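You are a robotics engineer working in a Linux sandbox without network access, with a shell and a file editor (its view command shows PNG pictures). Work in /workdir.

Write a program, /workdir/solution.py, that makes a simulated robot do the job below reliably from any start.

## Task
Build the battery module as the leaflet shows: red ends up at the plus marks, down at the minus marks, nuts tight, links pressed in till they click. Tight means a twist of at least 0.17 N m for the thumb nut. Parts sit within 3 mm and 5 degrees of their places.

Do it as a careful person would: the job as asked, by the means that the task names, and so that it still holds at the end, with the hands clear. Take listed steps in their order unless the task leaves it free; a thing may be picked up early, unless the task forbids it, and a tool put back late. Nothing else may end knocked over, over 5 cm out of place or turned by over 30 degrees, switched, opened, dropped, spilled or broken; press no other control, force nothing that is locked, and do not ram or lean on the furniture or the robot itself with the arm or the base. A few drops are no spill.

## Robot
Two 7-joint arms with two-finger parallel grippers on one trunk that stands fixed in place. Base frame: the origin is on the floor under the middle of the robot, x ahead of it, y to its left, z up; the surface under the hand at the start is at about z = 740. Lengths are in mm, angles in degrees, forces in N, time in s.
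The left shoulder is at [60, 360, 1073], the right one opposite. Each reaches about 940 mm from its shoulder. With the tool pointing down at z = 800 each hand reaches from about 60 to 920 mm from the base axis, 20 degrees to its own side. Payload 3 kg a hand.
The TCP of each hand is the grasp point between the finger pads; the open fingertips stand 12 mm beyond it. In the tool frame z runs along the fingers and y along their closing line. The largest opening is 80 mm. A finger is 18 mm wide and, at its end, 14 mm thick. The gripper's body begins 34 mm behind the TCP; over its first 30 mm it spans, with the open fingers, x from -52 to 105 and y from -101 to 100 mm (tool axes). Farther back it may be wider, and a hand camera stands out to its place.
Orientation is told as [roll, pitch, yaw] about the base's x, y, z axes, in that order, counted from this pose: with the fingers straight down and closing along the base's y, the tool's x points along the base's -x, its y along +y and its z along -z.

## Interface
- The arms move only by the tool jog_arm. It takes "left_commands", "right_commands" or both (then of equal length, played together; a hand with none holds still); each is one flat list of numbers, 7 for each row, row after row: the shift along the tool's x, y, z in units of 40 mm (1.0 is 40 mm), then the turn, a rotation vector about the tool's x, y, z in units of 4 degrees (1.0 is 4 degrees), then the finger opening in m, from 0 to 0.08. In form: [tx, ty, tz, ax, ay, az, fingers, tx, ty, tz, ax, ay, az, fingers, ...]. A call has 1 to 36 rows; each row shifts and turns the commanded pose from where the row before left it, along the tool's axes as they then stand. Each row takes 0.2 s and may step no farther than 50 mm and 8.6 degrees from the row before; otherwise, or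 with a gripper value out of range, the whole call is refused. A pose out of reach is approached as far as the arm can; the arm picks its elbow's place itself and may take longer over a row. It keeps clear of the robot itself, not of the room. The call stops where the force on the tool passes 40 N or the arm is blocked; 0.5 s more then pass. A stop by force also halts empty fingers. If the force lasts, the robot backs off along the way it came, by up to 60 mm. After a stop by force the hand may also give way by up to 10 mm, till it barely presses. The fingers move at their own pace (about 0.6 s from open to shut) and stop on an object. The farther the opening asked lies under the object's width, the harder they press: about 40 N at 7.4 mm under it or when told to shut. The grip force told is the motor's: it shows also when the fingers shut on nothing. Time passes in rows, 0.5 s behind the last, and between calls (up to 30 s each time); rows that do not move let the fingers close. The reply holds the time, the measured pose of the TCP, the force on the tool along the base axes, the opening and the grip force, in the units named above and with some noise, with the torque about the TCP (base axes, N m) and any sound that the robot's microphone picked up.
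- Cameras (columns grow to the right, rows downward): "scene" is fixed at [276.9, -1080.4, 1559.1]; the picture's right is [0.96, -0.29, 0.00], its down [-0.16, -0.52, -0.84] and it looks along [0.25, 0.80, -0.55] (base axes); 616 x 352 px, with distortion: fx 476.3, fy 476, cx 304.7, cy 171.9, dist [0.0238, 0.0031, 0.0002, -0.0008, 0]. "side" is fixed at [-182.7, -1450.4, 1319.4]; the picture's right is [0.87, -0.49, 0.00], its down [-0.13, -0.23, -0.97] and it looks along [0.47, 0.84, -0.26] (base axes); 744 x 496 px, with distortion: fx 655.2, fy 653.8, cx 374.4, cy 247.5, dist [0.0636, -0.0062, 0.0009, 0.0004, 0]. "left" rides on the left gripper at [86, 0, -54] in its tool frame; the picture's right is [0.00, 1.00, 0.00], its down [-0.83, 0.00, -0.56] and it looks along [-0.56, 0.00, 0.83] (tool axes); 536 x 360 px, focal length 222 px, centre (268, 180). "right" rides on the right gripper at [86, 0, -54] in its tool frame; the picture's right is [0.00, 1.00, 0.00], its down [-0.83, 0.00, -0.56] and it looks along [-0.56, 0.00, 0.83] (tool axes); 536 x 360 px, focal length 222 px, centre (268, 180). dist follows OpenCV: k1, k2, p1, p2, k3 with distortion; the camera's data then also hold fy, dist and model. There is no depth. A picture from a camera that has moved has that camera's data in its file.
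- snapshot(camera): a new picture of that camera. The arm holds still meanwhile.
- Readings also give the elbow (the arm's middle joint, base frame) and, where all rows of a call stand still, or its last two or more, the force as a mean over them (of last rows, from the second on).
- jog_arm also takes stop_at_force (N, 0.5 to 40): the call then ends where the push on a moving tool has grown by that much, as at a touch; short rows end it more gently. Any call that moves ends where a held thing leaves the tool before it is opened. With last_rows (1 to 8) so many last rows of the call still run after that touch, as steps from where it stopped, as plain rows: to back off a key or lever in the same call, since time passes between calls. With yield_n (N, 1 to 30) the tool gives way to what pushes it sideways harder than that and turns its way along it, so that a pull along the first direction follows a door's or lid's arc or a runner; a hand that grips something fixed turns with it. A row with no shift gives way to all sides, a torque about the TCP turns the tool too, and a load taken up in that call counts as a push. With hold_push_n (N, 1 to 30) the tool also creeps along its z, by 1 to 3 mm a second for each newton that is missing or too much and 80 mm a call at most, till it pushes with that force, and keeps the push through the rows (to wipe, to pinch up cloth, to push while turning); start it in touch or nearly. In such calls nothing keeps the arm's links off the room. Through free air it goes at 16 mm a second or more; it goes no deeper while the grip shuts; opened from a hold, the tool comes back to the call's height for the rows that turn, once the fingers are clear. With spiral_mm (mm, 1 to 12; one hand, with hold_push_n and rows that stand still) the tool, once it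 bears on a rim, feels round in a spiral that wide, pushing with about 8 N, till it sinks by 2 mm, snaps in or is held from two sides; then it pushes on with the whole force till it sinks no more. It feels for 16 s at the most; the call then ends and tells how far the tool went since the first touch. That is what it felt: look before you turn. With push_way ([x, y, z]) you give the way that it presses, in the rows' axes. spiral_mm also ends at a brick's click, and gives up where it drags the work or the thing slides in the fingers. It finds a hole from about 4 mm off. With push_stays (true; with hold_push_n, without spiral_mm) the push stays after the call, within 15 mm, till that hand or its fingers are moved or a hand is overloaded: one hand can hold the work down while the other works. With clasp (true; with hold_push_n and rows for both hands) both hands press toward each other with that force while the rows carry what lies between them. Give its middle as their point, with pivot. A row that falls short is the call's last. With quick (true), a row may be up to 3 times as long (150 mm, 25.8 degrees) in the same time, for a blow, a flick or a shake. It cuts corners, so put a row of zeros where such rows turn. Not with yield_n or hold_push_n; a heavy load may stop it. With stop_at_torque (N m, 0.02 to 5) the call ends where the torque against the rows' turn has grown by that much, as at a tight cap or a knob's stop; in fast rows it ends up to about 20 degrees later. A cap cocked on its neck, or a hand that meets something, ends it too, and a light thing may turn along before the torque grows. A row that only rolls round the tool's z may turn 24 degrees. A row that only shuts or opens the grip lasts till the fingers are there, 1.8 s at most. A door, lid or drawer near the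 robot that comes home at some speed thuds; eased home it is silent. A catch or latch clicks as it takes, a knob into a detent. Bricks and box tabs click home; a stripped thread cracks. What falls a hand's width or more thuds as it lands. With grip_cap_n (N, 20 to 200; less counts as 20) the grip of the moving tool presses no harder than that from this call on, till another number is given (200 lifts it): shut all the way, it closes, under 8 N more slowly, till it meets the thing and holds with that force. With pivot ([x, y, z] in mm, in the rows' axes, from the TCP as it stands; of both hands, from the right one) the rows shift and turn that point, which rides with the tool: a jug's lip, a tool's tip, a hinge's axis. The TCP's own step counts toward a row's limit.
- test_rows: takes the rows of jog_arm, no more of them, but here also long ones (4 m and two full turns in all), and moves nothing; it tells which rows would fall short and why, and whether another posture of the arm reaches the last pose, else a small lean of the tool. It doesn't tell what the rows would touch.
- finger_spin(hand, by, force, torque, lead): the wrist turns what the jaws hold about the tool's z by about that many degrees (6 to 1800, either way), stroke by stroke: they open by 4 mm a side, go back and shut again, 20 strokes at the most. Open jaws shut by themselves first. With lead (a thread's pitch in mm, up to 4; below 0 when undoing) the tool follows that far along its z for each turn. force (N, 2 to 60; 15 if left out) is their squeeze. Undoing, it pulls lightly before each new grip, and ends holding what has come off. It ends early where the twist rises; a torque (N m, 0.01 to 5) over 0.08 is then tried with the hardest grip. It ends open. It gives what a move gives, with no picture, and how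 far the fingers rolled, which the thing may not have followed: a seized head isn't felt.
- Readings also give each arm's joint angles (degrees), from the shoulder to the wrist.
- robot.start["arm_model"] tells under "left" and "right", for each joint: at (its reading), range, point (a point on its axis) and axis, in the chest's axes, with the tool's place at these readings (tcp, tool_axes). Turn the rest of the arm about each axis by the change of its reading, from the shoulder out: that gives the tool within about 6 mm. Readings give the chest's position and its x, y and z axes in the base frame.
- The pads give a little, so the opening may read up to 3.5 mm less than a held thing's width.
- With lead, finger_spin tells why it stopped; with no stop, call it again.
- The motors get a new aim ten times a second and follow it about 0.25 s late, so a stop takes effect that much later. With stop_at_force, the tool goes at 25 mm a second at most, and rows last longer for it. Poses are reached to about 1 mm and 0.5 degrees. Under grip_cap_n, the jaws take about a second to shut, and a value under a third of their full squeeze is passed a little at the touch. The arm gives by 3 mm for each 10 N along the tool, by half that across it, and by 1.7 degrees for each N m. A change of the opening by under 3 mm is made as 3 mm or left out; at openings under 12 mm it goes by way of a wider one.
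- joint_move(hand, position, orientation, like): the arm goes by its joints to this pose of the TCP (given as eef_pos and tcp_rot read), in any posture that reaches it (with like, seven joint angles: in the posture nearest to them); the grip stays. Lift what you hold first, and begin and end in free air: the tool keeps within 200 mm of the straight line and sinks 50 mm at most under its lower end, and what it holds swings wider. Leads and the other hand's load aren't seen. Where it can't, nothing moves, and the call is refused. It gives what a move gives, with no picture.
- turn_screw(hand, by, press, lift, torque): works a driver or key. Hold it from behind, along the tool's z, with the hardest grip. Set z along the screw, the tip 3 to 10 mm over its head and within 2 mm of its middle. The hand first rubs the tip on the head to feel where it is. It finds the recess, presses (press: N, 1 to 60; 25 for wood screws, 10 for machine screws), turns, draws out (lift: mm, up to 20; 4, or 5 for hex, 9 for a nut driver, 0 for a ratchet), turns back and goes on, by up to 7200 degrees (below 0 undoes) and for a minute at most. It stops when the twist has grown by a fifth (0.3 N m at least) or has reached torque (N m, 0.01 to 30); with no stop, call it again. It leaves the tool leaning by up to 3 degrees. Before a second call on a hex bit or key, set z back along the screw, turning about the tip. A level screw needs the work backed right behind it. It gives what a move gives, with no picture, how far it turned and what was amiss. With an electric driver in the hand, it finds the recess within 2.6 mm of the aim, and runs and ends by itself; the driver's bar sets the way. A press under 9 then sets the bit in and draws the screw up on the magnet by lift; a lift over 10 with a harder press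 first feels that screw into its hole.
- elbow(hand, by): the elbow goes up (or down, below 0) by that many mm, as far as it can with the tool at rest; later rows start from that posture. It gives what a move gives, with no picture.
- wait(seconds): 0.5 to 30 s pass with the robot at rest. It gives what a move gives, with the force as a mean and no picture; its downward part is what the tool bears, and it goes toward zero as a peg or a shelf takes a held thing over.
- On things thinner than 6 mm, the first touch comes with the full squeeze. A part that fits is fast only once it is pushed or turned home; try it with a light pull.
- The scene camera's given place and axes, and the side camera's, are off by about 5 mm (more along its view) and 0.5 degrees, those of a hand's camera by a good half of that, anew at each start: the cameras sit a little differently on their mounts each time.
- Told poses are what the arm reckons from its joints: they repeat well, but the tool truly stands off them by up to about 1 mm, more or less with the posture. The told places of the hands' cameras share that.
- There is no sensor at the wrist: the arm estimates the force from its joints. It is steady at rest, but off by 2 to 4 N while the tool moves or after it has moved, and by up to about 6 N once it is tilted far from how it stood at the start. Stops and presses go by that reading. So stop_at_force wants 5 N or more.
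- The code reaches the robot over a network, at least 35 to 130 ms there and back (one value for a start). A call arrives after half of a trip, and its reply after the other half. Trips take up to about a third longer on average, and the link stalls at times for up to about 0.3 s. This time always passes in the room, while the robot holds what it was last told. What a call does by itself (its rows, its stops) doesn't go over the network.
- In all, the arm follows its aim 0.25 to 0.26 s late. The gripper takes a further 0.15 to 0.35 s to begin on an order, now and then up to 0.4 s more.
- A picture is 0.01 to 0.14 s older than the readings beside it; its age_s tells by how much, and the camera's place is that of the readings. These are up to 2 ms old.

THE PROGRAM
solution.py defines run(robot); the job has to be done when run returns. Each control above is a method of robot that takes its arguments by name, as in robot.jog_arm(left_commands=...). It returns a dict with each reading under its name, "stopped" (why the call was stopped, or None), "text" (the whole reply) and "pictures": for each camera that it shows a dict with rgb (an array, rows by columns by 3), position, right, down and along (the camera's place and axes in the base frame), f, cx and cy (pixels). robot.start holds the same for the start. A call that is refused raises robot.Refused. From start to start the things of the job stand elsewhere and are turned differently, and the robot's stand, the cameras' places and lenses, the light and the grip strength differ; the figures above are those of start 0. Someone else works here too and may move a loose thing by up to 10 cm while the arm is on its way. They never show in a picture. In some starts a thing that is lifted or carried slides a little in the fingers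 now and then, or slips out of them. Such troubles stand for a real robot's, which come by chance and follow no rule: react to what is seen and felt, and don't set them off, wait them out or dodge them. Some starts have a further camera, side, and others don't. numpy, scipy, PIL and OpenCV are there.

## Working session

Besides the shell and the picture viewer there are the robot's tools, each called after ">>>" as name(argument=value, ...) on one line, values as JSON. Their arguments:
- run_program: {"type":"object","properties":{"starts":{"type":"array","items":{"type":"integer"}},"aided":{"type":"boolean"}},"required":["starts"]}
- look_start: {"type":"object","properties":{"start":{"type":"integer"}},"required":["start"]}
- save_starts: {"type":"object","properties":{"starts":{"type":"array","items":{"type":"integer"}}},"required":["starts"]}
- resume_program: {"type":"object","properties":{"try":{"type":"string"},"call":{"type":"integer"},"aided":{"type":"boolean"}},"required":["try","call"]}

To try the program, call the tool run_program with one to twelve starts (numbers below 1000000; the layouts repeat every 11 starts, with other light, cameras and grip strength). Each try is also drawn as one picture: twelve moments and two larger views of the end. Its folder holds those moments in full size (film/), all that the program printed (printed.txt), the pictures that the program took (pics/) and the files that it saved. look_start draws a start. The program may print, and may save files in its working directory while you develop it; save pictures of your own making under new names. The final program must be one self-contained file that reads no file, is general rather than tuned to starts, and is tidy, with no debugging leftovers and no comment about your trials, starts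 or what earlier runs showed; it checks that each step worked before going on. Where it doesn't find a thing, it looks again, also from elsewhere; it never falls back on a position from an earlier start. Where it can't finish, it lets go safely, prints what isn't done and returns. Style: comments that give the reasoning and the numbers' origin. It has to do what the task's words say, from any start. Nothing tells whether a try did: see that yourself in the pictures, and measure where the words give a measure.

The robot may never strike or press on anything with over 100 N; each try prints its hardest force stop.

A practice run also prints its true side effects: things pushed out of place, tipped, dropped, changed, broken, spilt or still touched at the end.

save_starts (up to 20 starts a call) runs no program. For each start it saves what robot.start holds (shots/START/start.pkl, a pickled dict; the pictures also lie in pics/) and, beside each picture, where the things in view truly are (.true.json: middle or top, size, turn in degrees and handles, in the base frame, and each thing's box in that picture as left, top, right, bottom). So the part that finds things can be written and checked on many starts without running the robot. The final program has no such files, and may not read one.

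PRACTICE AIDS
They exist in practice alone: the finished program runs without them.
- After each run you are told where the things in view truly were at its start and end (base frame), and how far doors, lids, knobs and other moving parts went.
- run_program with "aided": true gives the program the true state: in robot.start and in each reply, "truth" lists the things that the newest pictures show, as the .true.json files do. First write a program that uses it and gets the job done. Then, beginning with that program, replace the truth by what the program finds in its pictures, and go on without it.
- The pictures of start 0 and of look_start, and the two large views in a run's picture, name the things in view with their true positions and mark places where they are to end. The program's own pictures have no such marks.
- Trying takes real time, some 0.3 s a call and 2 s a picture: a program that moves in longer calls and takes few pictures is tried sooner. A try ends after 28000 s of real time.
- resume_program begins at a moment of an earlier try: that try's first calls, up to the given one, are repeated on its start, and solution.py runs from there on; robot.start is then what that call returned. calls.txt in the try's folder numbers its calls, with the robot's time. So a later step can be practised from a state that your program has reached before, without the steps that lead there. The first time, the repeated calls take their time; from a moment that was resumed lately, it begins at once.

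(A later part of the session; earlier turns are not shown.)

```bash
cd /workdir; ls; ls src w runs; wc -l src/*; cat src/a_head.py src/b_shapes.py
```

```text
log.txt
pics
runs
shots
solution.py
src
start0
w
runs:
002_start1
003_start1
004_start1
005_start1
006_start12
007_start12
008_start0
008_start1
008_start2
008_start3
009_start10
009_start2
009_start4
009_start5
009_start6
009_start7
009_start8
009_start9

src:
a_head.py
b_shapes.py
c_vision.py
d_arm.py
rec.py

w:
a.py
col.py
e1.py
e2.py
e3.py
e4.py
e5.py
fit0.py
geo.py
l1.txt
l2.txt
lib0.py
lib1.py
m.py
m0.png
m1.png
m2.png
o.png
o2.png
p1.py
p2.py
p3.py
p4.py
p5.py
rec.py
show.py
t.py
t2.py
t3.py
t4.py
v.py
   72 src/a_head.py
  151 src/b_shapes.py
  472 src/c_vision.py
   86 src/d_arm.py
   30 src/rec.py
  811 total
"""Build the battery module of the leaflet: cells, top frame, thumb nuts, links.

The hand cameras find every thing by fitting its measured shape to the pictures.
A part that does not lie ready for its place (on its side, or too far out) is first
set down upright on free table. Over its place, one picture shows both the part in
the fingers and the holder, so that the errors of arm and camera cancel.
Lengths are in mm, angles in degrees; a pose is a 4 x 4 matrix in the base frame.
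"""
import itertools

import cv2
import numpy as np
from scipy.ndimage import map_coordinates
from scipy.spatial.transform import Rotation

TABLE = 740.0
EX, EY, EZ = np.eye(3)
DOWN = np.diag([-1.0, 1.0, -1.0])  # the tool's axes at roll = pitch = yaw = 0


class Trouble(Exception):
    """A step went wrong in a way that a fresh look and another try may mend."""


# ---------------------------------------------------------------- geometry

def turn(degrees):
    """Rotation matrix (or matrices) for a rotation vector given in degrees."""
    return Rotation.from_rotvec(np.radians(degrees)).as_matrix()


def rotvec(matrix):
    return np.degrees(Rotation.from_matrix(matrix).as_rotvec())


def pose(place=(0, 0, 0), axes=np.eye(3)):
    """One pose, or a stack of them."""
    place, axes = np.asarray(place, float), np.asarray(axes, float)
    out = np.zeros(np.broadcast_shapes(place.shape[:-1], axes.shape[:-2]) + (4, 4))
    out[..., :3, :3], out[..., :3, 3], out[..., 3, 3] = axes, place, 1
    return out


def carry(frame, points):
    """Points given in a frame (or in each of a stack of frames), seen from outside it."""
    return points @ np.swapaxes(frame[..., :3, :3], -1, -2) + frame[..., None, :3, 3]


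def nudged(frame, change):
    """The pose shifted by change[:3] and turned about its own origin by change[3:]."""
    change = np.asarray(change, float)
    return pose(frame[..., :3, 3] + change[..., :3], turn(change[..., 3:]) @ frame[..., :3, :3])


def raised(frame, by):
    return pose(frame[:3, 3] + by * EZ, frame[:3, :3])


def angle(a, b):
    return np.degrees(np.arctan2(np.linalg.norm(np.cross(a, b), axis=-1), np.sum(a * b, -1)))


def swing(a, b):
    """Rotation vector of the shortest turn that takes direction a to direction b."""
    axis = np.cross(a, b)
    size = np.linalg.norm(axis)
    return (axis / size if size > 1e-9 else EX) * angle(a, b)


def tool_axes(yaw=0.0, pitch=0.0):
    return turn(yaw * EZ) @ turn(pitch * EY) @ DOWN


# ---------------------------------------------------------------- shapes
# All sizes were measured in close pictures of the hand cameras.

class Prism:
    """A convex outline in x and y, drawn out along z, in one colour class.
    With `facing` it is a flat print (a mark, a hole's mouth) seen from +z or -z only."""

    def __init__(self, outline, z, colour=None, facing=0):
        self.outline, self.z = np.array(outline, float), z
        self.colour, self.facing = colour, facing
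        self.corners = np.array([[*point, height] for height in z for point in self.outline])
        self.sides = np.roll(self.outline, -1, 0) - self.outline
        outward = np.c_[self.sides[:, 1], -self.sides[:, 0], 0 * self.sides[:, 0]]
        outward /= np.linalg.norm(outward, axis=1)[:, None]
        self.normals = np.vstack([outward, EZ, -EZ])
        self.levels = np.r_[np.sum(outward[:, :2] * self.outline, 1), z[1], -z[0]]

    def outside(self, points):
        return (points @ self.normals.T - self.levels).max(-1)

    def skin(self, spacing):
        """Points spread over the surface, each with its normal (rows of six)."""
        def spread(low, high, least=1):
            count = max(least, round((high - low) / spacing))
            return low + (np.arange(count) + 0.5) * (high - low) / count

        rows = []
        if not self.facing:
            ends = np.cumsum(np.linalg.norm(self.sides, axis=1))
            for way in spread(0, ends[-1], 6):
                i = np.searchsorted(ends, way)
                point = self.outline[i] + self.sides[i] * (1 - (ends[i] - way) / np.linalg.norm(self.sides[i]))
                rows += [[*point, z, *self.normals[i]] for z in spread(*self.z)]
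        low, high = self.outline.min(0), self.outline.max(0)
        for x, y in itertools.product(spread(low[0], high[0], 2), spread(low[1], high[1], 2)):
            if self.outside(np.array([x, y, np.mean(self.z)])) <= 0:
                rows += [[x, y, self.z[way > 0], 0, 0, way] for way in (-1, 1) if way != -self.facing]
        return np.array(rows)


def block(x, y, z, colour=None, facing=0):
    return Prism([(x[0], y[0]), (x[1], y[0]), (x[1], y[1]), (x[0], y[1])], z, colour, facing)


def rod(x, radius, z, colour=None, facing=0):
    around = np.radians(np.arange(0, 360, 15))
    return Prism(np.c_[x + radius * np.cos(around), radius * np.sin(around)], z, colour, facing)


def both(half):
    return -half, half


def at(z):
    """The z range of a flat print."""
    return z - 0.06, z + 0.06


class Shape:
    """A kind of thing: its prisms, the colour to look for first, and the ways it can rest
    on the table (axes, and the height of its origin)."""

    def __init__(self, name, prisms, seed=None, rests=(), spacing=8):
        self.name, self.prisms, self.seed, self.rests = name, prisms, seed, rests
        self.solids = [prism for prism in prisms if not prism.facing]
        self.corners = np.vstack([prism.corners for prism in self.solids])
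        probes, colours = [], []
        for prism in prisms:
            skin = prism.skin(spacing)
            for other in prisms:
                if other is not prism:
                    skin = skin[other.outside(skin[:, :3] + 0.03 * skin[:, 3:]) > 0]
            if prism.colour:
                probes += list(skin)
                colours += [prism.colour] * len(skin)
        self.probes, self.colours = np.array(probes), np.array(colours)
        self.anchors = self.probes[np.isin(self.colours, (seed, "mark", "warm")), :3]
        self.area = np.prod(np.sort(np.ptp(self.corners, axis=0))[1:])
        self.lever = np.linalg.norm(self.corners, axis=1).max()
        self.cloud = np.vstack([self.corners] + [prism.skin(8)[:, :3] for prism in self.solids])


class Thing:
    def __init__(self, shape, frame):
        self.shape, self.pose = shape, frame

    @property
    def place(self):
        return self.pose[:3, 3]

    def cloud(self):
        return carry(self.pose, self.shape.cloud)


UPRIGHT, ON_SIDE, ON_END, INVERTED = np.eye(3), turn(90 * EX), turn(90 * EY), turn(180 * EX)
SLOTS = 26.0 * np.arange(-2.5, 3)  # pockets and frame holes, along the holder
STUDS = both(98.0)

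# The cell's z points to its red end.
CELL = Shape("cell", [
    rod(0, 10.5, (-35, 22), "teal"), rod(0, 10.5, (22, 33), "red"), rod(0, 10.5, (33, 35)),
    rod(0, 9.15, at(35), "red", 1), rod(0, 8.7, at(-35), "pale", -1),
], "teal", [(UPRIGHT, 35), (INVERTED, 35), (INVERTED, 40), (ON_SIDE, 10.5)], spacing=10)
FRAME = Shape("top frame", [
    block(both(111), both(18), both(7.5)),
    *(block(both(111), both(18), at(7.48 * way), "white", way) for way in both(1)),
    *(rod(x, 5.5, at(7.5), "hole", 1) for x in SLOTS),
    *(rod(x, 10.9, at(-7.5), "hole", -1) for x in SLOTS),
    *(rod(x, 3.9, at(7.5 * way), "hole", way) for x in STUDS for way in both(1)),
], "white", [(UPRIGHT, 7.5), (INVERTED, 7.5)], spacing=13)
NUT = Shape("thumb nut", [rod(0, 12.2, both(8), "dark")], "dark", [(UPRIGHT, 8), (ON_SIDE, 12.2)], spacing=6)
# On its side a link lies on the edges of its plate and its handle, 3 degrees past level.
LINK = Shape("link", [
    block(both(19.7), both(6.6), (-3, 10.5), "warm"), block(both(21.7), both(8.2), (-5.7, -3), "warm"),
    *(rod(x, 4.5, (-11.5, -5.7), "warm") for x in both(13)),
], "orange", [(UPRIGHT, 11.5), (turn(93 * EX), 7.6), (INVERTED, 10.5)], spacing=6)
RACK = Shape("rack", [
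    block(both(65), both(20), (0, 24), "pale"), *(rod(x, 12.5, at(24), None, 1) for x in (-42, 0, 42)),
], "pale", [(UPRIGHT, 0)], spacing=14)
# The leaflet (421 x 301, leaning back by 30 degrees) has z along its lower edge and y up.
# The strip of table before it tells it from a larger sheet farther off.
LEAFLET = Shape("leaflet", [
    Prism([(0, 3), (4, 1), (154, 262), (150, 264)], both(210.5), "pale"),
    block((4, 190), (0, 2), both(210.5), "pale"), block((-30, -4), (-0.1, 0), both(210.5), "table"),
], "pale", [(ON_SIDE, 0)], spacing=45)
PARTS = {CELL: 6, FRAME: 1, NUT: 2, LINK: 3}
PAD = [8.45, 9.3, 10.1, -8.4, 7.94, -5.1]


def holder_shape(colours=("mark",) * 6):
    """The holder, x along the row of pockets, with its marks on the +y side."""
    return Shape("holder", [
        block(both(124), (-32, 44.5), (0, 8), "pale"), block(both(111), both(18), (8, 31), "dark"),
        *(block((x - 10, x + 10), (22, 40), at(8.3), colour, 1) for x, colour in zip(SLOTS, colours)),
        *(rod(x, 7, (31, 73.5)) for x in STUDS), *(rod(x, 3, (73.5, 107.5)) for x in STUDS),
    ], "red", [(UPRIGHT, 0)], spacing=20)


def hand_boxes(opening):
    """Fingers (tip, middle, root), palm, camera and wrist as boxes in the tool frame."""
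    gap = opening / 2
    fingers = [(both(9.5), (gap, gap + 13), (-5, 12)), (both(9.5), (gap + 5, gap + 19), (-14, -5)),
               (both(10.5), (gap + 7, gap + 25), (-34, -14))]
    fingers += [(x, (-y[1], -y[0]), z) for x, y, z in fingers]
    body = [(both(27), both(102), (-50, -34)), (both(33), both(104), (-110, -50)),
            ((-53, 30), both(45), (-110, -46)), ((30, 97), both(24), (-110, -46)),
            ((97, 106), both(24), (-110, -55)), (both(62), both(62), (-170, -110)),
            (both(85), both(85), (-290, -170))]
    return np.array(fingers + body, float)
```

```bash
cd /workdir; cat src/c_vision.py
```

```text
# ---------------------------------------------------------------- pictures

# A hand camera in the tool frame, as told: its columns are right, down and along.
CAMERA = pose([86, 0, -53.5], np.transpose([[0, 1, 0], [-0.8266, 0, -0.5628], [-0.5628, 0, 0.8266]]))
# For each colour class, the mix of red, green and blue (the table being 1, 1, 1) that is
# higher on it than round it. Mixes that sum to zero do not see shadows on the table.
EDGE_MIX = {"teal": (-1, 1, 0), "red": (1, -1, 0), "warm": (0.5, 0, -0.5), "pale": (1, 0, -1),
            "white": (0, 1, 0), "mark": (1, 0, 0), "dark": (0, -1, 0), "hole": (0, -1, 0)}
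# For each colour class that is searched for, the prisms that may look like it.
LOOKS = {"teal": ["teal"], "red": ["red", "warm"], "orange": ["warm"], "warm": ["red", "warm"],
         "pale": ["pale", "white"], "white": ["pale", "white"], "dark": ["dark", "hole", None]}


def grown(mask, pixels):
    return cv2.dilate(mask.astype(np.uint8), np.ones((2 * pixels + 1,) * 2, np.uint8)) > 0


def ramp(value, zero, one):
    return np.clip((value - zero) / (one - zero), 0, 1)


class View:
    """One picture of a hand camera, with colours taken relative to the table's."""

    def __init__(self, picture, arm):
        self.arm, self.opening = arm, arm.width
        self.rgb = picture["rgb"].astype(np.float32)
        self.focal, self.centre = picture["f"], np.array([picture["cx"], picture["cy"]]) - 0.5
        axes = Rotation.from_matrix(np.transpose([picture[k] for k in ("right", "down", "along")]))
        self.told = pose(picture["position"], axes.as_matrix()) @ np.linalg.inv(pose(
            CAMERA[:3, 3], Rotation.from_matrix(CAMERA[:3, :3]).as_matrix()))
        self.size = np.array(self.rgb.shape[1::-1])
        pixels = np.dstack(np.meshgrid(*map(np.arange, self.size)))
        self.rays = np.dstack([(pixels - self.centre) / self.focal, np.ones(pixels.shape[:2])]).astype(np.float32)
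        self.classify()
        self.cover([])

    @property
    def tool(self):
        return pose(self.told[:3, 3] + self.arm.bias, self.told[:3, :3])

    @property
    def camera(self):
        return self.tool @ nudged(CAMERA, self.arm.mount)

    def classify(self):
        smooth = cv2.GaussianBlur(self.rgb, (0, 0), 0.6) + 6  # the 6 calms the grain of dark pixels
        if self.arm.table_colour is None:
            spots = pose([[x, y, TABLE] for x in range(350, 900, 10) for y in range(-450, 450, 10)])
            u, v, _, seen = self.pixels(spots[:, :3, 3])
            self.arm.table_colour = np.median(smooth[v[seen], u[seen]], 0)
        logs = np.log(smooth / self.arm.table_colour)
        like = (np.ptp(logs, axis=2) < 0.12) & (abs(logs[..., 1]) < 0.7)
        self.table = np.median(smooth[like], 0) if like.sum() > 2000 else self.arm.table_colour
        red, light, blue = np.moveaxis(np.log(smooth / self.table), 2, 0)
        red, blue = red - light, blue - light
        teal, warm = ramp(red, -0.25, -0.6), ramp(red, 0.45, 0.75)
        grey = ramp(red - blue, 0.1, 0.22) * (1 - warm)
        # A nut's top is a dark grey; its sides mirror the table, but far darker than a shadow.
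        dark = np.maximum(ramp(light, -1.1, -1.6), grey * ramp(light, -0.5, -0.8))
        self.classes = {
            "teal": teal, "red": warm * ramp(blue, -0.6, -0.35), "orange": warm * ramp(blue, -0.35, -0.6),
            "warm": ramp(red - blue, 0.5, 0.9), "pale": grey * ramp(light, -0.9, -0.6),
            "white": grey * ramp(light, -0.15, 0.1), "dark": dark * (1 - teal) * (1 - warm),
            "hole": ramp(light, 0.1, -0.3), "table": ramp(np.hypot(red, blue), 0.16, 0.08) * ramp(light, -1.2, -0.9)}
        self.classes["mark"] = np.maximum(self.classes["red"], grey * ramp(light, 0.1, 0.3))

    def edge_image(self, colour):
        return self.rgb @ (np.array(EDGE_MIX[colour]) / self.table).astype(np.float32)

    def project(self, points, camera=None):
        """Column, row and depth of points in the base frame."""
        camera = self.camera if camera is None else camera
        local = (points - camera[:3, 3]) @ camera[:3, :3]
        depth = local[..., 2:]
        return np.concatenate([self.centre + self.focal * local[..., :2] / np.maximum(depth, 1), depth], -1)

    def pixels(self, points):
        spots = self.project(points)
        inside = np.all((spots[..., :2] > 0) & (spots[..., :2] < self.size - 1), -1) & (spots[..., 2] > 10)
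        u, v = np.moveaxis(np.clip(spots[..., :2] + 0.5, 0, self.size - 1).astype(int), -1, 0)
        return u, v, spots[..., 2], inside

    def render(self, prisms, frame):
        """For each pixel, the depth at which its ray meets the prisms (else infinite), and
        the number of the prism that it meets."""
        depth = np.full(self.rays.shape[:2], np.inf, np.float32)
        number = np.full(depth.shape, -1, np.int8)
        eye = np.linalg.inv(frame) @ self.camera
        for k, prism in enumerate(prisms):
            spots = self.project(prism.corners, eye)
            low, high = np.zeros(2, int), self.size
            if spots[:, 2].min() > 1:
                low = np.clip(spots[:, :2].min(0), 0, self.size).astype(int)
                high = np.clip(spots[:, :2].max(0) + 2, 0, self.size).astype(int)
            if spots[:, 2].max() < 1 or (high <= low).any():
                continue
            window = np.s_[low[1]:high[1], low[0]:high[0]]
            slope = np.tensordot((prism.normals @ eye[:3, :3]).astype(np.float32), self.rays[window], (1, 2))
            reach = (prism.levels - prism.normals @ eye[:3, 3]).astype(np.float32)[:, None, None] / (slope + 1e-9)
            enter, leave = np.where(slope < 0, reach, 0).max(0), np.where(slope < 0, np.inf, reach).min(0)
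            front = (enter < leave) & (enter < depth[window])
            depth[window][front], number[window][front] = enter[front], k
        return depth, number

    def cover(self, things):
        """Start afresh from what is known to stand in the picture: the hand and these things."""
        hand = self.render([block(*box) for box in hand_boxes(self.opening)[:8]], self.tool)[0]
        self.depth = cv2.erode(hand, np.ones((5, 5), np.uint8))
        self.clutter = np.isfinite(self.depth)  # where any colour may show: the hand, the leaflet
        self.claimed = dict.fromkeys(self.classes, self.clutter)
        for thing in things:
            self.add(thing)

    def add(self, thing):
        depth, number = self.render(thing.shape.prisms, thing.pose)
        self.depth = np.minimum(self.depth, depth)
        for colour, looks in LOOKS.items():
            mask = np.array([prism.colour in looks for prism in thing.shape.prisms] + [False])[number]
            if mask.any():
                self.claimed[colour] = self.claimed[colour] | grown(mask, 2)
        if thing.shape is LEAFLET:
            self.clutter = self.clutter | grown(number == 0, 2)

    def strange(self, colour):
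        """Pixels of a colour that no known thing accounts for."""
        return (self.classes[colour] > 0.5) & ~self.claimed[colour] & ~self.clutter


# ---------------------------------------------------------------- fitting outlines

def outline_samples(spots, merge):
    """Points 2 px apart on the outlines of convex point sets, as (set, corner, next corner,
    share of the way, normal). With merge, points that another set covers are left out."""
    hulls = [cv2.convexHull(s[:, :2].astype(np.float32), returnPoints=False).ravel() for s in spots]
    edges = []
    for points, hull in zip(spots, hulls):
        start, side = points[hull, :2], points[np.roll(hull, -1), :2] - points[hull, :2]
        length = np.maximum(np.linalg.norm(side, axis=1), 1e-6)
        edges.append((start, side, length, np.c_[side[:, 1], -side[:, 0]] / length[:, None]))
    for k, (hull, (start, side, length, normal)) in enumerate(zip(hulls, edges)):
        ends = np.cumsum(length)
        way = np.arange(1, ends[-1], max(2, ends[-1] / 400))
        i = np.searchsorted(ends, way)
        left = ends[i] - way
        keep = (length[i] < 6) | (np.minimum(left, length[i] - left) > 1.5)  # blur rounds the corners
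        share = 1 - left / length[i]
        beyond = start[i] + share[:, None] * side[i] + normal[i]
        for j, (other, _, _, outward) in enumerate(edges):
            if merge and j != k:
                keep &= (beyond @ outward.T - np.sum(other * outward, 1)).max(1) > 1
        yield hull[i][keep], np.roll(hull, -1)[i][keep], share[keep, None], normal[i][keep]


def nearest_edge(image, points, normals, reach):
    """How far along each normal the image falls most steeply, and by how much per pixel."""
    steps = np.arange(-reach - 1, reach + 1.01, 0.25)
    line = (points[:, None] + steps[:, None] * normals[:, None]).astype(np.float32)
    values = map_coordinates(image, [line[..., 1], line[..., 0]], order=3, cval=np.nan, prefilter=False)
    fall, steps = values[:, :-4] - values[:, 4:], steps[2:-2]
    peak = (fall[:, 1:-1] >= fall[:, :-2]) & (fall[:, 1:-1] >= fall[:, 2:])
    worth = np.where(peak, fall[:, 1:-1], 0) * np.exp(-0.5 * (steps[1:-1] / reach) ** 2)
    best, each = worth.argmax(1) + 1, np.arange(len(points))
    a, b, c = (np.nan_to_num(fall[each, best + k]) for k in (-1, 0, 1))
    shift = steps[best] + 0.25 * np.clip((a - c) / np.minimum(2 * (a - 2 * b + c), -1e-9), -1, 1)
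    return shift, np.where(worth.max(1) > 0, b, 0)


class Outline:
    """Prisms whose joint outline is to match the edges in a view. `where` gives, for the
    unknowns, the camera's pose in the prisms' frame. `sides` may pick samples by their normal."""

    def __init__(self, view, prisms, where, merge=True, sides=None):
        self.view, self.prisms, self.where, self.merge, self.sides = view, prisms, where, merge, sides
        self.images = {colour: view.edge_image(colour) for colour in EDGE_MIX.keys() & {p.colour for p in prisms}}

    def equations(self, unknowns, reach):
        view = self.view
        cameras = [self.where(unknowns + nudge) for nudge in 0.01 * np.eye(len(unknowns) + 1)[:, 1:]]
        prisms = [p for p in self.prisms if view.project(p.corners, cameras[0])[:, 2].min() > 10
                  and p.facing * (cameras[0][2, 3] - p.z[0]) >= 0]
        spots = [np.array([view.project(p.corners, camera) for camera in cameras]) for p in prisms]
        for prism, corners, (a, b, share, normals) in zip(
                prisms, spots, outline_samples([s[0] for s in spots], self.merge)):
            if prism.colour not in self.images:
                continue
            points = corners[:, a] * (1 - share) + corners[:, b] * share
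            good = np.all((points[0, :, :2] > 2) & (points[0, :, :2] < view.size - 3), 1)
            if self.sides:
                good &= self.sides(normals)
            else:
                for offset in both(2):
                    u, v = np.clip(points[0, :, :2] + offset * normals + 0.5, 0, view.size - 1).astype(int).T
                    good &= view.depth[v, u] > points[0, :, 2] - 3
            if good.any():
                points, normals = points[:, good, :2], normals[good]
                shift, fall = nearest_edge(self.images[prism.colour], points[0], normals, reach)
                slope = np.sum((points[1:] - points[0]) * normals, 2).T / 0.01
                yield np.c_[slope, np.where(fall > 0.035, shift, np.nan)]  # weaker edges are grain


def fit(outlines, doubt, reaches=(5, 3, 2, 2)):
    """Unknowns (expected at 0, within `doubt`) that lay the outlines on the edges, by robust
    least squares, looking `reaches` px for an edge. Also gives the share that lies on one."""
    unknowns, stiffness = np.zeros(len(doubt)), np.asarray(doubt, float) ** -2
    for reach in reaches:
        rows = np.vstack([np.zeros((0, len(doubt) + 1))]
                         + [row for outline in outlines for row in outline.equations(unknowns, reach)])
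        found = rows[np.isfinite(rows[:, -1])]
        if len(found) < 10:
            return unknowns, 0.0
        slope, shift, step = found[:, :-1], found[:, -1], 0 * unknowns
        for _ in range(8):
            rest = shift - slope @ step
            # Neighbouring samples err alike, so each counts as good to 1 px only.
            weighted = slope.T / (1 + (rest / max(0.3, 1.5 * np.median(abs(rest)))) ** 2)
            step = np.linalg.solve(weighted @ slope + np.diag(stiffness), weighted @ shift - stiffness * unknowns)
        unknowns = unknowns + step
    return unknowns, np.sum(1 / (1 + (rest / 0.8) ** 4)) / len(rows)


def outlines_of(shape, view, where):
    prints = [prism for prism in shape.prisms if prism.facing]
    return [Outline(view, shape.solids, where), Outline(view, prints, where, merge=False)]


def refine(shape, views, frame, doubt, reaches=(5, 3, 2, 2)):
    """The pose near `frame` that fits the views best, after the share of its outline that
    lies on edges. The doubt is in shifts and turns along the base axes."""
    outlines = []
    for view in views:
        if view.pixels(carry(frame, shape.probes[:, :3]))[3].any():
            outlines += outlines_of(shape, view, lambda x, eye=view.camera: np.linalg.inv(nudged(frame, x)) @ eye)
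    change, share = fit(outlines, doubt, reaches)
    return share, nudged(frame, change)


# ---------------------------------------------------------------- finding things

RANDOM = np.random.default_rng(0)
SLIDING = np.array([1, 1, 0.02, 0.02, 0.02, 1])  # how a thing that rests on the table can move
ANYHOW = np.ones(6)


def agreement(shape, views, frames):
    """For each pose, the share of its surface in view that shows the shape's colours.
    What is hidden, or has that colour for a known reason, counts neither way."""
    hit, seen = np.zeros(len(frames)), np.zeros(len(frames))
    points = carry(frames, shape.probes[:, :3]).astype(np.float32)
    normals = (shape.probes[:, 3:] @ frames[:, :3, :3].transpose(0, 2, 1)).astype(np.float32)
    for view in views:
        u, v, depth, inside = view.pixels(points)
        sight = view.camera[:3, 3].astype(np.float32) - points
        facing = np.sum(sight * normals, 2) / np.linalg.norm(sight, axis=2)
        weight = np.clip(2 * facing, 0, 1) * (inside & (depth < view.depth[v, u] - 3))
        for colour in sorted(set(shape.colours)):
            these = shape.colours == colour
            spots = v[:, these], u[:, these]
            counts = weight[:, these] * ~view.claimed[colour][spots]
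            hit += np.sum(counts * view.classes[colour][spots], 1)
            seen += counts.sum(1)
    return hit / (seen + 0.06 * len(shape.probes) * np.sqrt(len(views)))  # the unseen earns nothing


def overlap(shape, views, frame):
    """How well the silhouette matches: the share of it that has the shape's colours, less the
    share of a 4 mm margin that has them too. Up to 1; near 0 where little of it is in view."""
    good, area = 0.0, 0.15
    for view in views:
        depth, number = view.render(shape.prisms, frame)
        whole, shown = number >= 0, depth < view.depth - 3
        if not shown.any():
            continue
        matches = [view.classes[prism.colour][shown & (number == k) & ~view.claimed[prism.colour]]
                   for k, prism in enumerate(shape.prisms) if prism.colour]
        matches = np.concatenate(matches)
        if len(matches):
            scale = view.focal / np.median(depth[whole])  # px per mm
            margin = grown(shown, int(np.ceil(4 * scale))) & ~whole
            spill = (margin & view.strange(shape.seed)).sum() / max(margin.sum(), 1)
            weight = scale * len(matches) / max(whole.sum(), shape.area * scale ** 2 / 3)
            good, area = good + weight * (matches.mean() - spill), area + weight
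    return good / area


def blobs(shape, view):
    """The rays through each unexplained patch of the shape's colour that suits its size."""
    count, labels, stats, middles = cv2.connectedComponentsWithStats(view.strange(shape.seed).astype(np.uint8))
    camera = view.camera
    for k in np.flatnonzero(stats[1:, cv2.CC_STAT_AREA] > 12) + 1:
        ray = camera[:3, :3] @ view.rays[int(middles[k, 1]), int(middles[k, 0])]
        depth = (TABLE + 15 - camera[2, 3]) / min(ray[2], -0.01)
        area = stats[k, cv2.CC_STAT_AREA] * (depth / view.focal) ** 2
        if shape is LEAFLET:
            fits = stats[k, cv2.CC_STAT_AREA] > 3000
        else:
            fits = 100 < area < 5 * shape.area and on_table(camera[:3, 3] + depth * ray, -120)
        if fits:
            yield camera[:3, 3], view.rays[labels == k] @ camera[:3, :3].T


def guesses(shape, views, count, resting):
    """Poses that put a point of the shape's surface on an unexplained pixel of its colour."""
    patches = [patch for view in views for patch in blobs(shape, view)]
    if not patches:
        return np.zeros((0, 4, 4))
    each = count // len(patches) + 1
    count = each * len(patches)
    origins = np.repeat([origin for origin, _ in patches], each, 0)
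    rays = np.vstack([RANDOM.choice(rays, each) for _, rays in patches])
    if resting:
        rests = RANDOM.integers(len(shape.rests), size=count)
        yaws = RANDOM.uniform(*both(40 if shape is LEAFLET else 180), (count, 1))  # it faces the robot
        axes = turn(yaws * EZ) @ np.array([axes for axes, _ in shape.rests])[rests]
        height = TABLE + np.array([height for _, height in shape.rests])[rests]
    else:
        axes = Rotation.from_quat(RANDOM.normal(size=(count, 4))).as_matrix()
        height = TABLE - (shape.corners @ axes[:, 2].T).min(0) + 100 * RANDOM.random(count) ** 3
    anchors = np.einsum("nij,nj->ni", axes, RANDOM.choice(shape.anchors, count))
    reach = (height + anchors[:, 2] - origins[:, 2]) / np.minimum(rays[:, 2], -0.01)
    frames = pose(origins + rays * reach[:, None] - anchors, axes)
    return frames[on_table(frames[:, :3, 3]) & (reach > 0)]


def on_table(points, margin=0):
    """The table between its front edge, the wall at its left and the stock at its back."""
    x, y = points[..., 0], points[..., 1]
    return (x > 260 + margin) & (x < 1060 - margin) & (y > -600 + margin) & (y < 620 - margin)


def climb(shape, views, frames, freedom):
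    """Improve each pose by ever smaller random steps."""
    scores = agreement(shape, views, frames)
    for stride in np.geomspace(max(5, shape.lever / 8), 1, 5 + int(shape.lever / 60)):
        steps = RANDOM.normal(size=(len(frames), 24, 6)) * freedom * np.repeat([stride, 80 * stride / shape.lever], 3)
        trials = nudged(np.repeat(frames, 24, 0), steps.reshape(-1, 6))
        results = agreement(shape, views, trials).reshape(-1, 24)
        better = results.max(1) > scores
        frames[better] = trials.reshape(-1, 24, 4, 4)[np.arange(len(frames)), results.argmax(1)][better]
        scores = np.maximum(scores, results.max(1))
    order = np.argsort(-scores)
    return frames[order], scores[order]


def peaks(shape, views, frames, freedom, count):
    """Of many rough poses, up to `count` that differ and match well, the best first."""
    if not len(frames):
        return []
    chosen = []
    for frame in frames[np.argsort(-agreement(shape, views, frames))[:600]]:
        near = [np.linalg.norm(frame[:3, 3] - other[:3, 3]) < max(25, shape.lever / 4) for other in chosen]
        if sum(near) < max(4, 32 / count) and len(chosen) < 4 * count:
            chosen.append(frame)
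    distinct = []
    for frame, score in zip(*climb(shape, views, np.array(chosen), freedom)):
        if score > 0.2 and len(distinct) < count and all(apart(shape, frame, other) > 9 for other in distinct):
            distinct.append(frame)
    return sorted(((overlap(shape, views, frame), frame) for frame in distinct), key=first, reverse=True)


def judge(shape, views, frame, freedom):
    """The refined pose, after its quality: the mean of how its area and its edges match."""
    reaches = (20, 12, 6, 3, 2) if shape is LEAFLET else (5, 3, 2, 2)
    share, frame = refine(shape, views, frame, max(5, shape.lever / 10) * freedom, reaches)
    area = overlap(shape, views, frame)
    return min((area + share) / 2, 1.5 * area), frame


def best_pose(shape, views, rough, spread=3):
    """The pose of a part near a rough one, after its quality. The ways of resting differ
    little in outline, so each gets a search of its own. A poor match means that the part
    leans on something or stands on it."""
    best = (0.0, rough)
    for axes, height in shape.rests:
        places = np.c_[rough[:2, 3] + spread * RANDOM.normal(size=(300, 2)), np.full(300, TABLE + height)]
        frames = pose(places, turn(RANDOM.uniform(0, 360, (300, 1)) * EZ) @ axes)
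        for area, frame in peaks(shape, views, frames, SLIDING, 3)[:2]:
            if area > best[0] - 0.25:
                best = max(best, judge(shape, views, frame, SLIDING), key=first)
    if best[0] < 0.7:
        frames = nudged(rough, RANDOM.normal(size=(500, 6)) * RANDOM.random((500, 1)) * np.repeat([6, 30], 3))
        for _, frame in peaks(shape, views, frames, ANYHOW, 3):
            quality, frame = judge(shape, views, frame, ANYHOW)
            best = max(best, (quality - 0.06, frame), key=first)
    return best


def first(pair):
    return pair[0]


def apart(shape, a, b):
    """How far two poses differ, in mm, but for the shape's symmetry."""
    tilt = angle(a[:3, 2], b[:3, 2])
    spin = 0 if shape in (CELL, NUT) else 90 - abs(90 - angle(a[:3, 0], b[:3, 0]))
    tilt = 90 - abs(90 - tilt) if shape is NUT else tilt
    return np.linalg.norm(a[:3, 3] - b[:3, 3]) + shape.lever * np.radians(max(tilt, spin))


def find(shape, views, count=1):
    """Up to `count` things of a shape; those at rest on the table are looked for first."""
    found = []
    for resting in (True, True, False, False) if shape in PARTS else (True,) * 3:
        frames = guesses(shape, views, 3000, resting)
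        for _, frame in peaks(shape, views, frames, SLIDING if resting else ANYHOW, 6 + 2 * count):
            if overlap(shape, views, frame) > 0.25:
                quality, frame = best_pose(shape, views, frame) if shape in PARTS else judge(shape, views, frame, SLIDING)
                DBG(shape.name,round(quality,2),None if frame is None else (frame[:3,3].round(1),round(angle(frame[:3,2],EZ))),resting)
                if quality > 0.5:
                    found.append(Thing(shape, frame))
                    for view in views:
                        view.add(found[-1])
                    if len(found) == count:
                        return found
    return found


def pad_outlines(view, mount):
    """The outer edges of the black finger pads: the one thing in view that rides with the tool."""
    def where(x):
        return nudged(CAMERA, mount(x))

    outlines = []
    for way in both(1):
        gap = view.opening / 2
        front = block(at(PAD[0]), sorted(way * np.array([gap + 1, gap + PAD[1]])), (-4, PAD[2]), "dark")
        top = block((PAD[3], 8), sorted(way * np.array([gap + 1, gap + PAD[4]])), at(PAD[5]), "dark")
        for face, end in ((front, -1), (top, 1)):
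            outlines.append(Outline(view, [face], where,
                                    sides=lambda n, way=way, end=end: (way * n[:, 0] > 0.3) | (end * n[:, 1] > 0.95)))
    return outlines


def mount_from_pads(views):
    """A first value for how the camera sits off its told place, which may be 8 mm."""
    best = (0, np.zeros(6))
    for start in itertools.product((0, -5, 5), (0, -5, 5), (0,), (0,), (0,), (0,)):
        outlines = [outline for view in views for outline in pad_outlines(view, lambda x: start + x)]
        change, support = fit(outlines, [4, 4, 4, 0.1, 0.1, 0.1], (9, 6, 4, 2))
        best = max(best, (support, start + change), key=first)
    return best[1]


def calibrate(arm, views, holder):
    """Fit the camera's mount to the finger pads and to the holder's marks, seen from several
    sides. Returns where the holder then stands for this arm."""
    marks, start = [prism for prism in holder.shape.prisms if prism.facing], arm.mount

    def holder_at(x):
        return nudged(holder.pose, [*x[6:9], 0, 0, x[9]])

    outlines = pad_outlines(views[-1], lambda x: start + x[:6]) + pad_outlines(views[-2], lambda x: start + x[:6])
    for view in views:
        outlines.append(Outline(view, marks, lambda x, tool=view.tool: np.linalg.inv(holder_at(x)) @ tool
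                                @ nudged(CAMERA, start + x[:6]), merge=False))
    change, support = fit(outlines, [2, 2, 2, 0.5, 0.5, 0.5, 5, 5, 2, 2], (6, 4, 3, 2, 2))
    if support < 0.4:
        raise Trouble("the holder's marks are not seen clearly")
    arm.mount = start + change[:6]
    return holder_at(change)


def plus_marks(views, holder):
    """For each pocket, whether its mark is a red plus (else it is a white minus)."""
    votes = np.zeros(6)
    spots = np.array([[[x + dx, 31 + dy, 8.3] for dx in both(6) for dy in both(5)] for x in SLOTS])
    for view in views:
        u, v, depth, inside = view.pixels(carry(holder.pose, spots))
        clear = inside & (depth < view.depth[v, u] + 5)
        votes += np.sum(clear * (view.classes["red"][v, u] - view.classes["white"][v, u]), 1)
    return votes > 0
```

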